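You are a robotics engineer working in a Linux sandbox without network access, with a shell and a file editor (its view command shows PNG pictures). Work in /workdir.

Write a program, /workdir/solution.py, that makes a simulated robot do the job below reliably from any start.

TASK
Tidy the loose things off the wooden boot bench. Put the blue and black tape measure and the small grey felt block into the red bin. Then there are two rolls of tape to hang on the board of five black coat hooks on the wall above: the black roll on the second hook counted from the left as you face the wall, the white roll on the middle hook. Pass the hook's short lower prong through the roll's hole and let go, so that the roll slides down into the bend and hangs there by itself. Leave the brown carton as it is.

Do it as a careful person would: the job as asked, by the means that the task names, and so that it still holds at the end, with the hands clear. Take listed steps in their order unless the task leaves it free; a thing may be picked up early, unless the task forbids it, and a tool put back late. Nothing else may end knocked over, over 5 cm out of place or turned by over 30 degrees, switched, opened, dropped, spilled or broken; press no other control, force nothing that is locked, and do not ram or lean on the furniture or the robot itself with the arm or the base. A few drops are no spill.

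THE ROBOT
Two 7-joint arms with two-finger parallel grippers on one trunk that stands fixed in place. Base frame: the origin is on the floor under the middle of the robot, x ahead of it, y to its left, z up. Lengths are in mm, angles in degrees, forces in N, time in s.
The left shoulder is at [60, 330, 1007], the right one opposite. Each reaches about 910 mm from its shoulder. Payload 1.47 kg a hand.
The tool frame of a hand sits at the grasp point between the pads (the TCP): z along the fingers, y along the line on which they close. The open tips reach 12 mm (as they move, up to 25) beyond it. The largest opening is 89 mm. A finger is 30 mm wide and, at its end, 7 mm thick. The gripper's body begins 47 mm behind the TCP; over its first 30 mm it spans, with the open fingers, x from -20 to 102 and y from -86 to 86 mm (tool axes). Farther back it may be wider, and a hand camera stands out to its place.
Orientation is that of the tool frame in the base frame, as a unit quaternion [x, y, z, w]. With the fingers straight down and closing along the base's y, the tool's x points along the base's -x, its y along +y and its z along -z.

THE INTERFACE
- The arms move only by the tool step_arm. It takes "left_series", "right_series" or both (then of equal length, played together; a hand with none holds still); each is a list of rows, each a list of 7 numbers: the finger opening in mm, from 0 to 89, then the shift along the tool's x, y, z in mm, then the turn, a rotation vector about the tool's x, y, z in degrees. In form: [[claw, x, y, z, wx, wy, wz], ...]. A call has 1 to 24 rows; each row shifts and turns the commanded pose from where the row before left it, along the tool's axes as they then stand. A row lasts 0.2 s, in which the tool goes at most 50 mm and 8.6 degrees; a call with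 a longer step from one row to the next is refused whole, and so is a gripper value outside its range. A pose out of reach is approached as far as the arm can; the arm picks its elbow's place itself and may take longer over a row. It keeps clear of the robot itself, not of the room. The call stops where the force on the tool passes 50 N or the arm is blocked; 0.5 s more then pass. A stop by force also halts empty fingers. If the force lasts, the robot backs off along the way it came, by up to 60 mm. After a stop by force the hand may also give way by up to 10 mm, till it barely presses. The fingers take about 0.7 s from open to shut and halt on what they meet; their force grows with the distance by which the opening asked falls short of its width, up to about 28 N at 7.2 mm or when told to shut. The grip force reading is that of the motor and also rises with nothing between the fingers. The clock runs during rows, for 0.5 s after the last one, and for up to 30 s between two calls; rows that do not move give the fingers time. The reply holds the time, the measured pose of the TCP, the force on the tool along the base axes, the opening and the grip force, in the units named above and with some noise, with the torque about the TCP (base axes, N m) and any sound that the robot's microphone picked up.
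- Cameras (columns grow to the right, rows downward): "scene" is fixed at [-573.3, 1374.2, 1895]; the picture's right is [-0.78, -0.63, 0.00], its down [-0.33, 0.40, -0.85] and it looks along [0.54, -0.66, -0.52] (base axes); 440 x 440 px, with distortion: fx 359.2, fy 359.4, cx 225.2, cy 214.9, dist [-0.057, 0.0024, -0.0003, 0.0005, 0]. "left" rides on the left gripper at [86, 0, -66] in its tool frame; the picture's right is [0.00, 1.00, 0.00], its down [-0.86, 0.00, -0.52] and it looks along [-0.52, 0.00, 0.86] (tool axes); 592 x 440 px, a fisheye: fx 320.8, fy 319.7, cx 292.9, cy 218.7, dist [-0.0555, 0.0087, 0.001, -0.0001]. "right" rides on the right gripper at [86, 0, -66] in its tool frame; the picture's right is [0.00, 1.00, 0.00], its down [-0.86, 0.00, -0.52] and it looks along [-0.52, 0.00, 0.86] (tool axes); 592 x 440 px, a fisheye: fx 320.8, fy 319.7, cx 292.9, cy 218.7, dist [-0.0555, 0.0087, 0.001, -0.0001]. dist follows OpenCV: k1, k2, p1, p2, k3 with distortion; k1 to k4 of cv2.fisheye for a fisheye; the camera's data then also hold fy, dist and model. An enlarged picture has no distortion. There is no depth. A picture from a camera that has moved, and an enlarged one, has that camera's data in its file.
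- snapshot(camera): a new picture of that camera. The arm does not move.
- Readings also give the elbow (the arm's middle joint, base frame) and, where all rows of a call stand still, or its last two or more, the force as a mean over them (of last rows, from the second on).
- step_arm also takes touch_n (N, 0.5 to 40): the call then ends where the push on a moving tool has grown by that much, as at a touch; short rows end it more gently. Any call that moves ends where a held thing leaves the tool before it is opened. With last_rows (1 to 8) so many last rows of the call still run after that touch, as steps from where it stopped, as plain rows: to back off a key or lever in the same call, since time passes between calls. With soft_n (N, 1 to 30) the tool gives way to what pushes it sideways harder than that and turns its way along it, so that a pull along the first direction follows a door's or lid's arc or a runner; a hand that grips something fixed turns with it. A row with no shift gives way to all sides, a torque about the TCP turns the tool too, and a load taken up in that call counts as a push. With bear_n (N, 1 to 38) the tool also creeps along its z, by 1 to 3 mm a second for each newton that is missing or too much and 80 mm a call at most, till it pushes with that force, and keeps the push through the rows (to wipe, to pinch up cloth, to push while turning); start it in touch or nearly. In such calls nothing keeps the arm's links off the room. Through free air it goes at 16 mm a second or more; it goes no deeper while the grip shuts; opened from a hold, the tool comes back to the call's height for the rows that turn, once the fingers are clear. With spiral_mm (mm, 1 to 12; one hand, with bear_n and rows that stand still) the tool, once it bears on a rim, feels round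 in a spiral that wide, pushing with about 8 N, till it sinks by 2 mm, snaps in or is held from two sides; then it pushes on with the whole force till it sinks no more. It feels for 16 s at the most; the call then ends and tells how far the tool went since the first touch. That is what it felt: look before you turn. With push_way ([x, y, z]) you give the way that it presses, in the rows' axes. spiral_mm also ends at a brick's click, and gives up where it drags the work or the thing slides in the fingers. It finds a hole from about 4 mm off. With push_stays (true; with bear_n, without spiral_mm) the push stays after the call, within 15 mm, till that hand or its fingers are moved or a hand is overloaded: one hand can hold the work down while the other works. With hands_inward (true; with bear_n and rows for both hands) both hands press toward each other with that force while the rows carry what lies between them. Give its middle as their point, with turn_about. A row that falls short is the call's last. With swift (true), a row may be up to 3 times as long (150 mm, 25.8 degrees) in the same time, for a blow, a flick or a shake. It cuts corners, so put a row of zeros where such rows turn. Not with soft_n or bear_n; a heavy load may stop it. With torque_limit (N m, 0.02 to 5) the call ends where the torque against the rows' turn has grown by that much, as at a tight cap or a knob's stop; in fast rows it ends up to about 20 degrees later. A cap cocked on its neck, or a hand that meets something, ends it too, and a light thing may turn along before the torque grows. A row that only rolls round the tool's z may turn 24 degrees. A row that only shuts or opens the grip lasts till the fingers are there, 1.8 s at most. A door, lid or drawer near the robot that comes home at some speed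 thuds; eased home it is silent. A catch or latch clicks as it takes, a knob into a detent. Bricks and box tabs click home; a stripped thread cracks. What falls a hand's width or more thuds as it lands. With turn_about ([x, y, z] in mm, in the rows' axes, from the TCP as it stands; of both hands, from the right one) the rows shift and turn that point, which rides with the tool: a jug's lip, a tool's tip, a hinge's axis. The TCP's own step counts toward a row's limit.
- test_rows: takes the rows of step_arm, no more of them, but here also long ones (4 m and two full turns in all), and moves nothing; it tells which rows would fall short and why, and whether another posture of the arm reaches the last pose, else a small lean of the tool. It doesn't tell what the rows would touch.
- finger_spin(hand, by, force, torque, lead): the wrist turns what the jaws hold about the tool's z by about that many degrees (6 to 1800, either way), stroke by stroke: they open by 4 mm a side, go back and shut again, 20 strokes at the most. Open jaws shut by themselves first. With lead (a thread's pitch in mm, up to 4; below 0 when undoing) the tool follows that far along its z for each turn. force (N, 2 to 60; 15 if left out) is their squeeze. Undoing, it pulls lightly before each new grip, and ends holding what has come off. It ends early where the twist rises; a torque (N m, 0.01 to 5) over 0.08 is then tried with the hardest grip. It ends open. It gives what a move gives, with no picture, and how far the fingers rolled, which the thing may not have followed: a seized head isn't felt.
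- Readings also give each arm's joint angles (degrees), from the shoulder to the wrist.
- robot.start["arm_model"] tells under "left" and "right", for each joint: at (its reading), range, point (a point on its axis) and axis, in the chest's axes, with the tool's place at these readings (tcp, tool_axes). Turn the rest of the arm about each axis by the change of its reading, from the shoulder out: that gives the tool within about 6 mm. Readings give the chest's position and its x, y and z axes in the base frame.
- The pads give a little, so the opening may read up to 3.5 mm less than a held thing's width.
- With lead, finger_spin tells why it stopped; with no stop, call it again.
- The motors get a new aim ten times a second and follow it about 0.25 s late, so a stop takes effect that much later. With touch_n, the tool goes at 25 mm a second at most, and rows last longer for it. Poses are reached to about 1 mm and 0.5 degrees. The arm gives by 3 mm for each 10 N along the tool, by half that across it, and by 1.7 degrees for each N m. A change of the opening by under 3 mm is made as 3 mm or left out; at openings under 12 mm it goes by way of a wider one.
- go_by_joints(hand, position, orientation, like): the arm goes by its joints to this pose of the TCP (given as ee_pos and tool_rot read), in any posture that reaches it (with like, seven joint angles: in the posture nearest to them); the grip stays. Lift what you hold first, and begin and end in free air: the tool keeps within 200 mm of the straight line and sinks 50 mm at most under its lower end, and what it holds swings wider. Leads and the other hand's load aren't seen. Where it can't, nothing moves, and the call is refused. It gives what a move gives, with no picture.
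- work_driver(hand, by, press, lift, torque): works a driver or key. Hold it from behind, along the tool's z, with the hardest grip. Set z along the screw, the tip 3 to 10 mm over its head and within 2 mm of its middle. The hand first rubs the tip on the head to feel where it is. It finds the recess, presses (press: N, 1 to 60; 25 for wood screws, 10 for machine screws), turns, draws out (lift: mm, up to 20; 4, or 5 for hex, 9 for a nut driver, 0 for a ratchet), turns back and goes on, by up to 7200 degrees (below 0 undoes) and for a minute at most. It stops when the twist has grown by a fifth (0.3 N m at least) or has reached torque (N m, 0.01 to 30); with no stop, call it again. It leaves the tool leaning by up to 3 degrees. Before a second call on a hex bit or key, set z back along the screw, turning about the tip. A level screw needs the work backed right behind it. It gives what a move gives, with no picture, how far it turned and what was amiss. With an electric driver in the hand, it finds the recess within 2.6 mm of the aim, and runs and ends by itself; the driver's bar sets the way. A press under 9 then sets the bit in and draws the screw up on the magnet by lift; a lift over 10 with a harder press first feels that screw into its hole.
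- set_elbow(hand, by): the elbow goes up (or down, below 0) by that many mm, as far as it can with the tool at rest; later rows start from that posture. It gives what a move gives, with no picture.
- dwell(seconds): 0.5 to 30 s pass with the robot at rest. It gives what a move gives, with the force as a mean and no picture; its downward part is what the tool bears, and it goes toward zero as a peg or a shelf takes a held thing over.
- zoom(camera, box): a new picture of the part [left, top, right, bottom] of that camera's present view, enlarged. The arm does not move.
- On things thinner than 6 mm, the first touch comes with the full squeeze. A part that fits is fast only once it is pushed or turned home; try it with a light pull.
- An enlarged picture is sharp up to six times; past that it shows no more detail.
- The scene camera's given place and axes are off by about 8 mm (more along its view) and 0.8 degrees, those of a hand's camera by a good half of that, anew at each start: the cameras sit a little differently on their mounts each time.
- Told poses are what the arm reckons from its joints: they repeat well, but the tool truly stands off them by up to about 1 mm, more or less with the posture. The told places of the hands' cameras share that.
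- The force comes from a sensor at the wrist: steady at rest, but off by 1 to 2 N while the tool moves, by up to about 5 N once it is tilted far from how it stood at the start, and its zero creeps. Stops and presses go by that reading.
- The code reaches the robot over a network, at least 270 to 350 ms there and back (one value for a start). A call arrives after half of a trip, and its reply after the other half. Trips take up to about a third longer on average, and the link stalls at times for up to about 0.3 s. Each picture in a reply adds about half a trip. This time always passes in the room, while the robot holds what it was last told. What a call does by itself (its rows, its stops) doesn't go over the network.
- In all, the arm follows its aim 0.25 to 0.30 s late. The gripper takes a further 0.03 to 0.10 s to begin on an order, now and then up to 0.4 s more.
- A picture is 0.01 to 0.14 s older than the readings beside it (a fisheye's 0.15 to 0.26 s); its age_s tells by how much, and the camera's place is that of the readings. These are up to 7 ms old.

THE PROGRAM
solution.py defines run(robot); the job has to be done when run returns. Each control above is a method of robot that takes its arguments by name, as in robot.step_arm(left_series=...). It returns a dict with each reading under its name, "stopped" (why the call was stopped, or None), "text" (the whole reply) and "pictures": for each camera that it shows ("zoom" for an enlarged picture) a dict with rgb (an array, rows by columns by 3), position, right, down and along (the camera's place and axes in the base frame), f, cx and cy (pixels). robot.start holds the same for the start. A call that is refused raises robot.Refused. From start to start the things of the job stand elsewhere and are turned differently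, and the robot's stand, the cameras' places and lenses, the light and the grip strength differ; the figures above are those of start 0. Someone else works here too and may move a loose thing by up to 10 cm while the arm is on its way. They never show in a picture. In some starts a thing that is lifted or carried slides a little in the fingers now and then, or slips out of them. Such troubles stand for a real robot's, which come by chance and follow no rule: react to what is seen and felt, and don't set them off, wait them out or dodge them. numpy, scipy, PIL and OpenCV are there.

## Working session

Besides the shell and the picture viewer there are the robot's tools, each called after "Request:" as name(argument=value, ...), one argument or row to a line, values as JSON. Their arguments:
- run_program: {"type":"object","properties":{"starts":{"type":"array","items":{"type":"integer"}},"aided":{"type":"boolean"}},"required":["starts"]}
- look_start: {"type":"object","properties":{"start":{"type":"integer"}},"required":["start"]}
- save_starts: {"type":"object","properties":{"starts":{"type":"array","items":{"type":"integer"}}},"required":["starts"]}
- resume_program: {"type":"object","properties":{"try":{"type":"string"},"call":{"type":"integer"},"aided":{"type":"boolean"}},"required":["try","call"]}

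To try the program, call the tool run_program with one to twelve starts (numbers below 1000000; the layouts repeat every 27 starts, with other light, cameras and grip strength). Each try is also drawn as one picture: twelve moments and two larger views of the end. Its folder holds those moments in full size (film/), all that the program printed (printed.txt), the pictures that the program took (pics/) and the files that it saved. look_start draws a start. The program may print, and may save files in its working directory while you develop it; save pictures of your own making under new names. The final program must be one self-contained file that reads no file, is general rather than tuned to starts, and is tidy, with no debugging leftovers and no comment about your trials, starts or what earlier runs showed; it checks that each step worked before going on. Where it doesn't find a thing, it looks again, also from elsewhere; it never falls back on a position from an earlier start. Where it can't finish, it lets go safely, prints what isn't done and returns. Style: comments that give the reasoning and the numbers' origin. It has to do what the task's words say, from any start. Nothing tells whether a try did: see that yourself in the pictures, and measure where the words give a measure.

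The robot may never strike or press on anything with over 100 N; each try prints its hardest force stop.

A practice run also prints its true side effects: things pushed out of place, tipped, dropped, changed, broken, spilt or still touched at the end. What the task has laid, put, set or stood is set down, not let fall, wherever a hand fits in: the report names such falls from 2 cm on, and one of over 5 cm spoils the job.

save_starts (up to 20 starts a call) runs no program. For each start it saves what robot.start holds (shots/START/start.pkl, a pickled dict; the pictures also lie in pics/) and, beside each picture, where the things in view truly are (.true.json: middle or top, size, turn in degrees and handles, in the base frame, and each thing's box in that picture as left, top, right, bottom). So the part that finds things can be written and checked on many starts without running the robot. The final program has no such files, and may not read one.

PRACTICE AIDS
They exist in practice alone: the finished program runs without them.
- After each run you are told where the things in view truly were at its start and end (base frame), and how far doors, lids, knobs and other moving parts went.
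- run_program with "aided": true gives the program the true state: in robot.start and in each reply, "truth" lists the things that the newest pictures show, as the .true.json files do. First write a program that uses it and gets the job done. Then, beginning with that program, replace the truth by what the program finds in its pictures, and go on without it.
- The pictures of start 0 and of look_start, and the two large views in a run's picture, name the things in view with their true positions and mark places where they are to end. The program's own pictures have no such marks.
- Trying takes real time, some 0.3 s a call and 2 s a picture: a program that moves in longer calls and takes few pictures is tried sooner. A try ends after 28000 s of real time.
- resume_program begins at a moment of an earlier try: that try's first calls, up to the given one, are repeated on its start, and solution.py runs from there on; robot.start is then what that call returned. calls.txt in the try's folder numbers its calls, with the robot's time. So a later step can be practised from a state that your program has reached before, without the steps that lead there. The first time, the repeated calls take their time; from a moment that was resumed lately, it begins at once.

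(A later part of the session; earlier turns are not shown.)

View /workdir/view/sA.png

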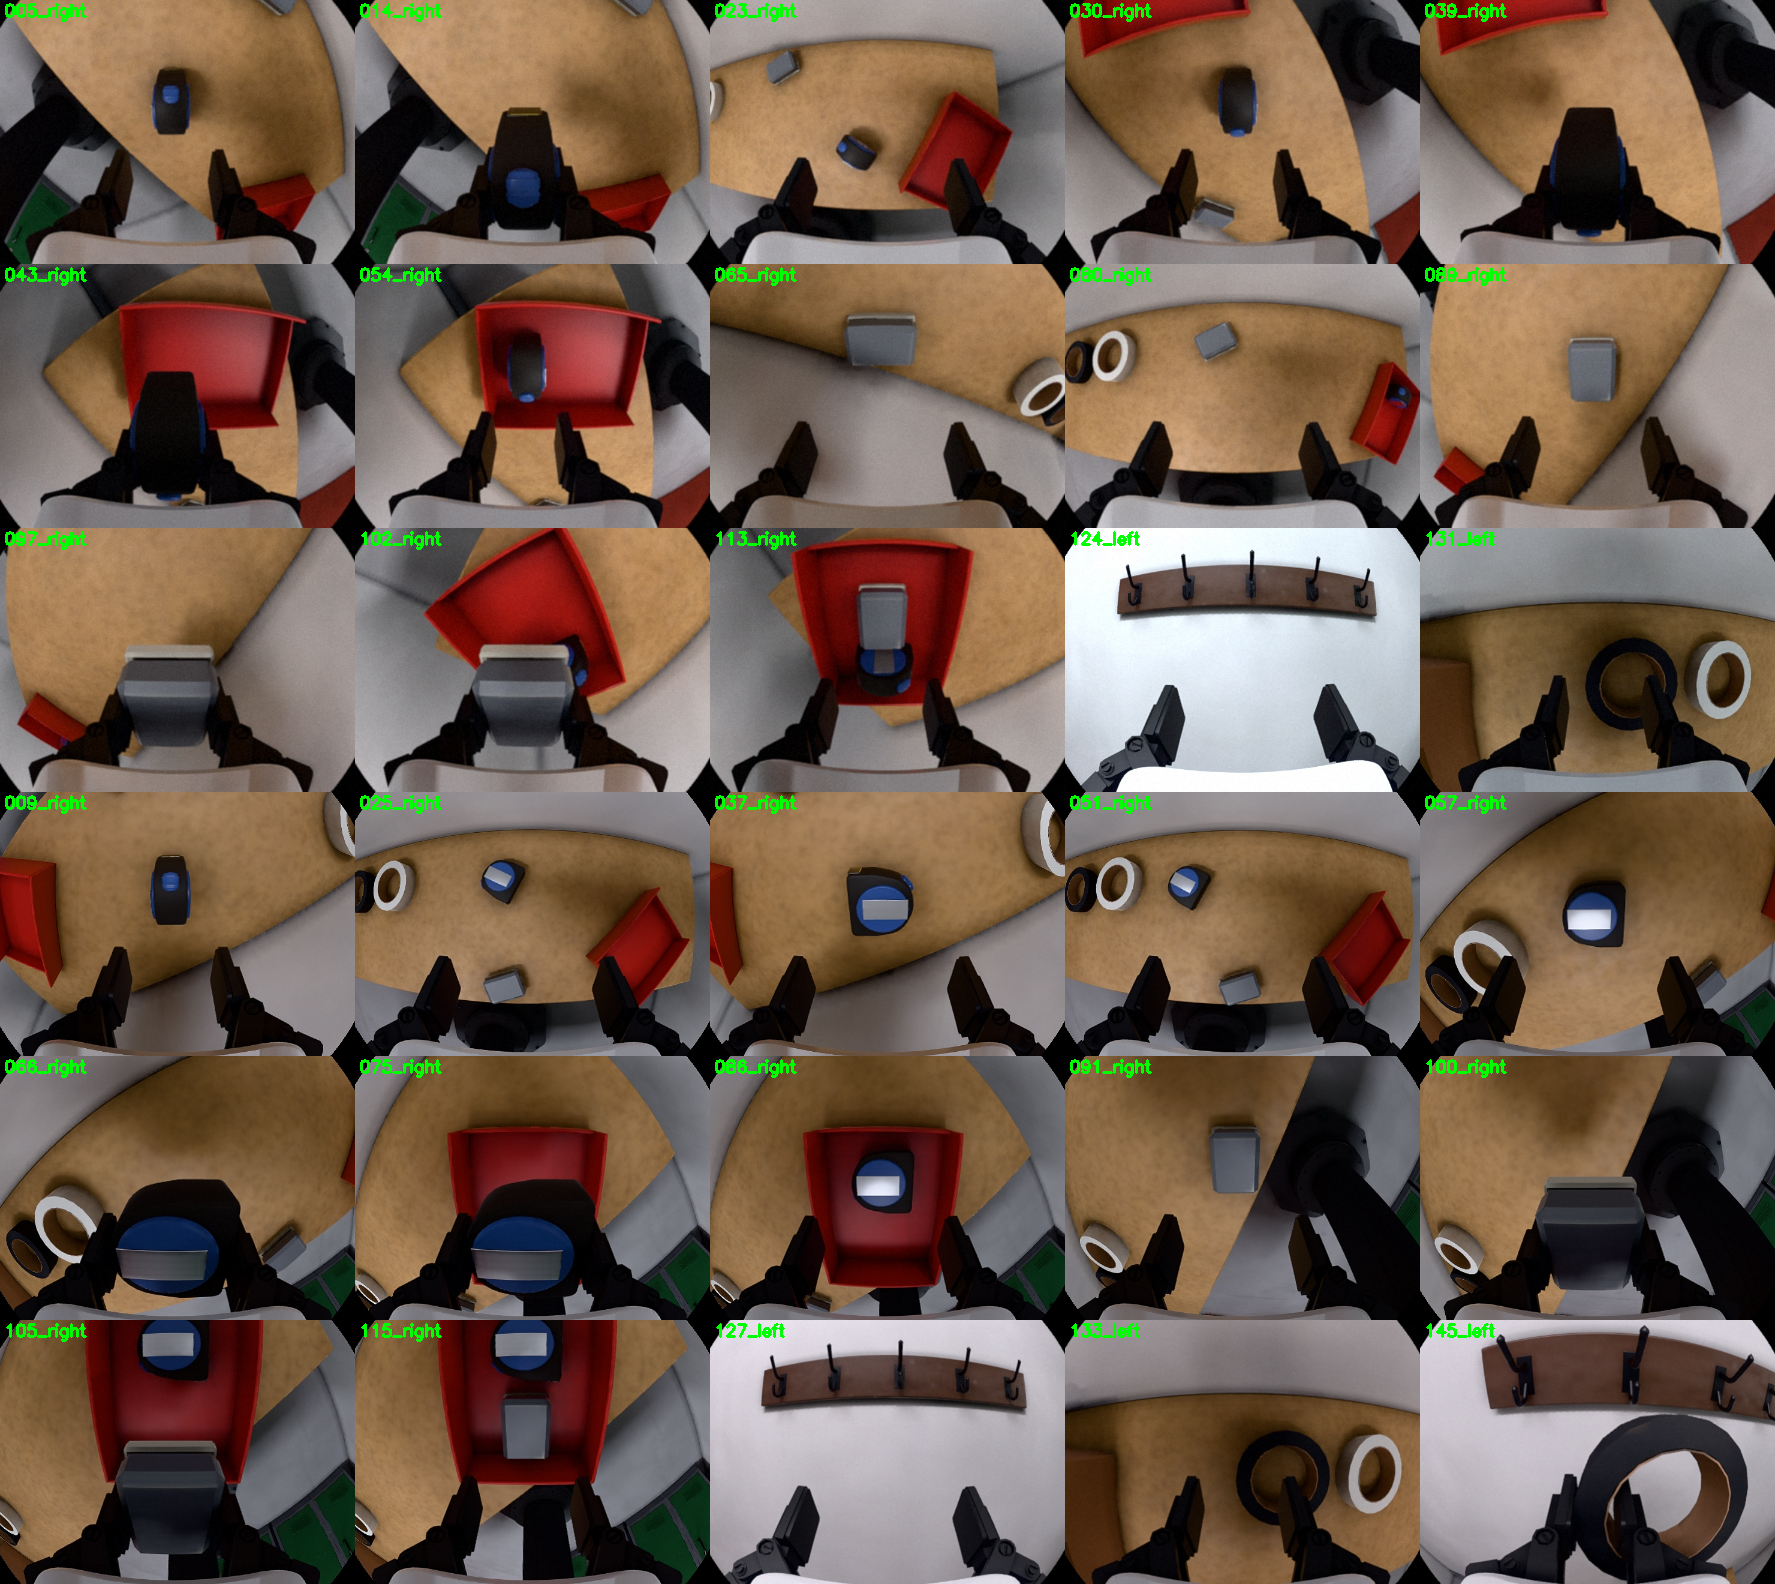

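View /workdir/view/sB.png

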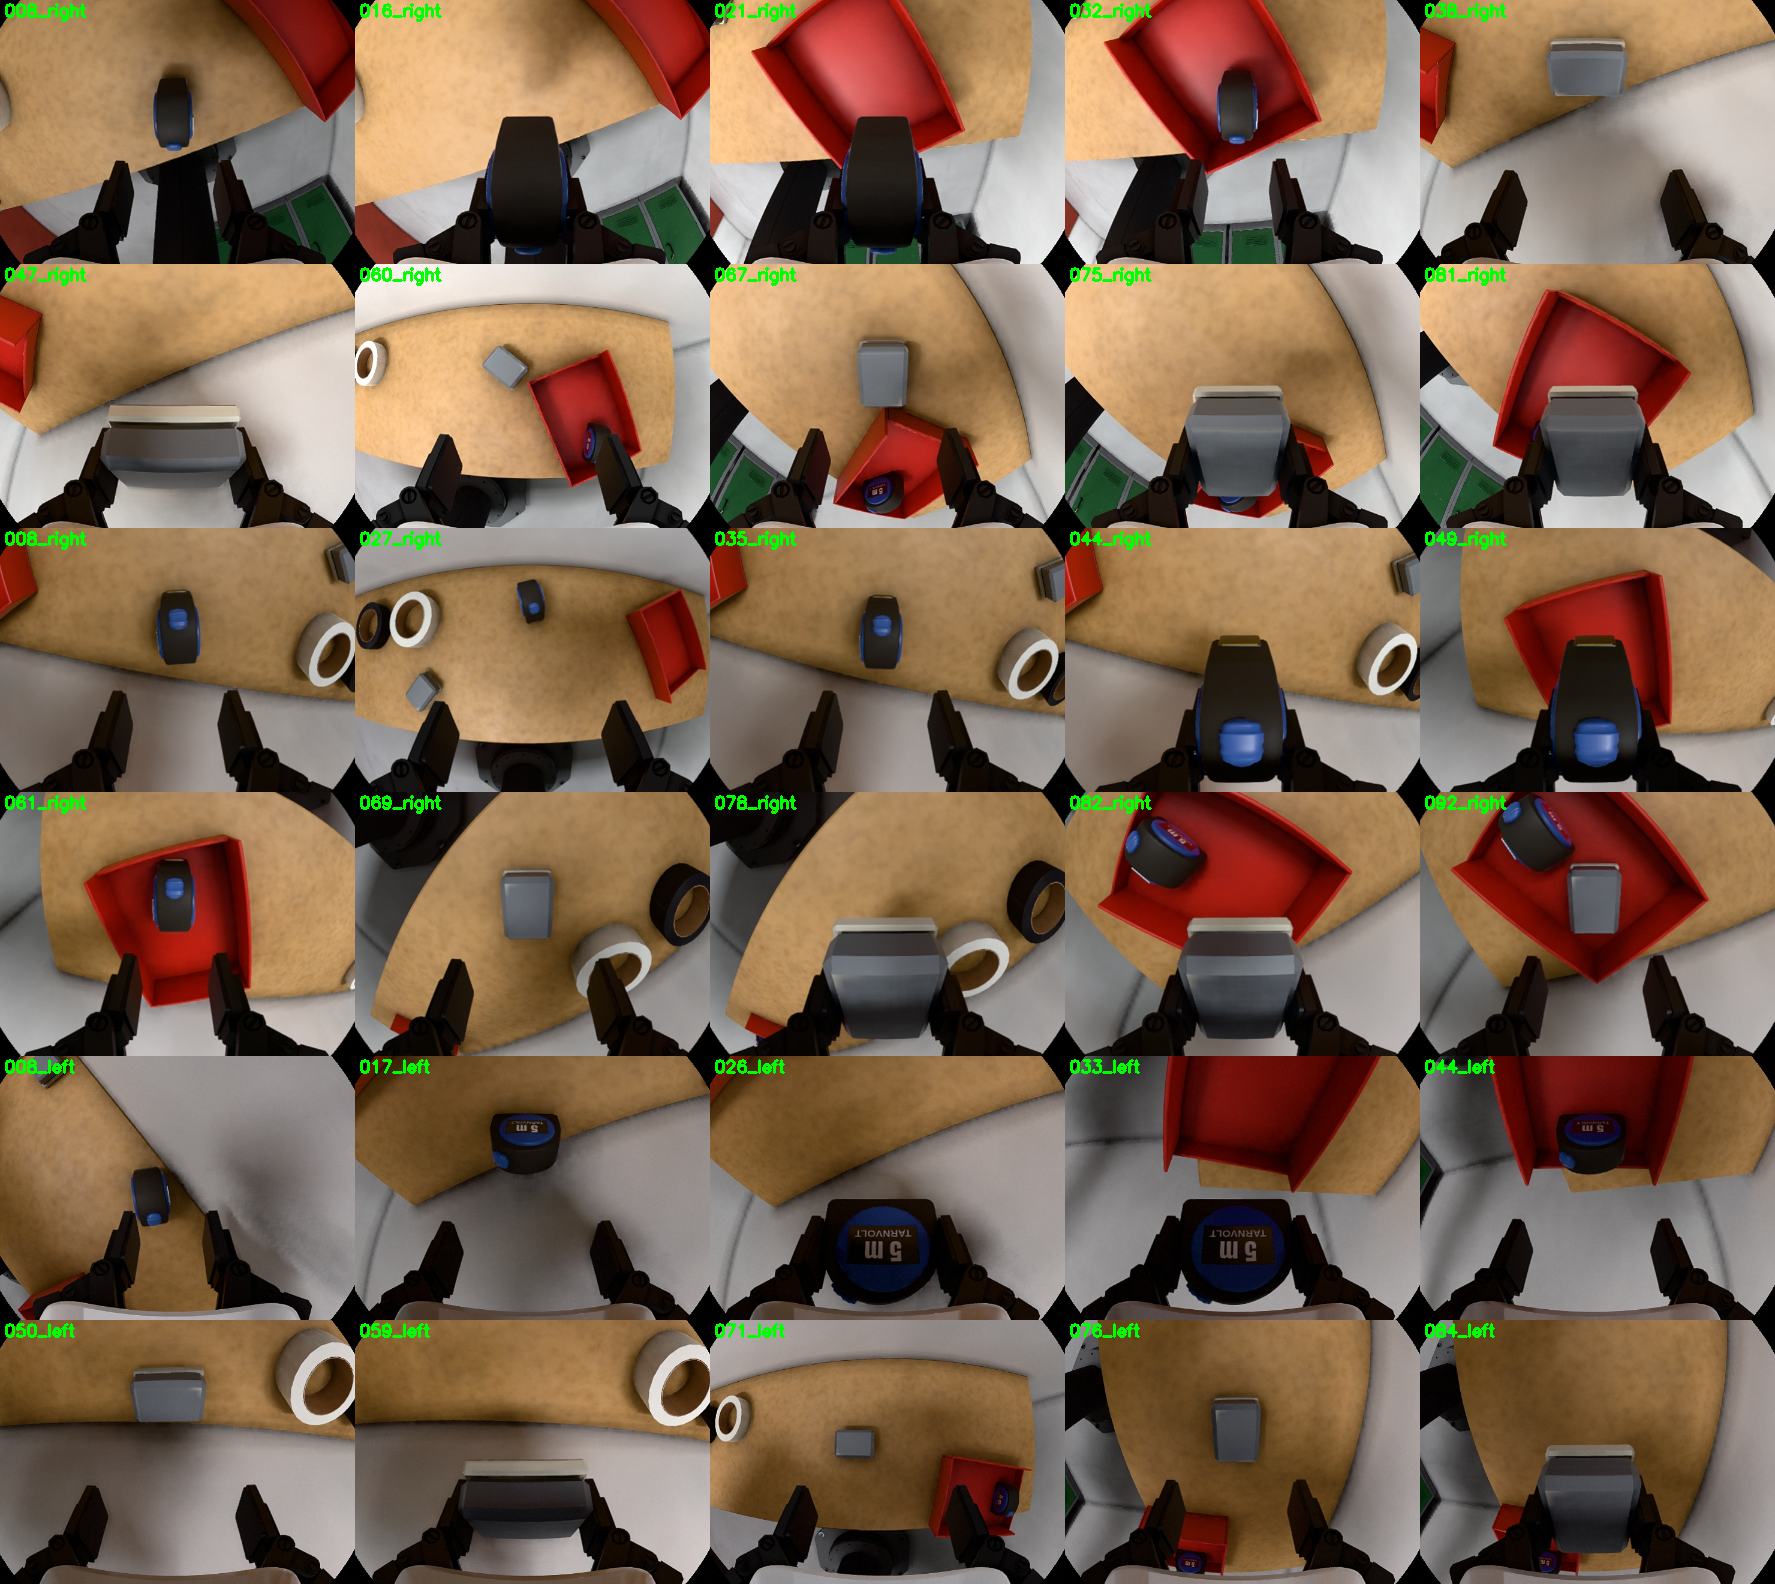

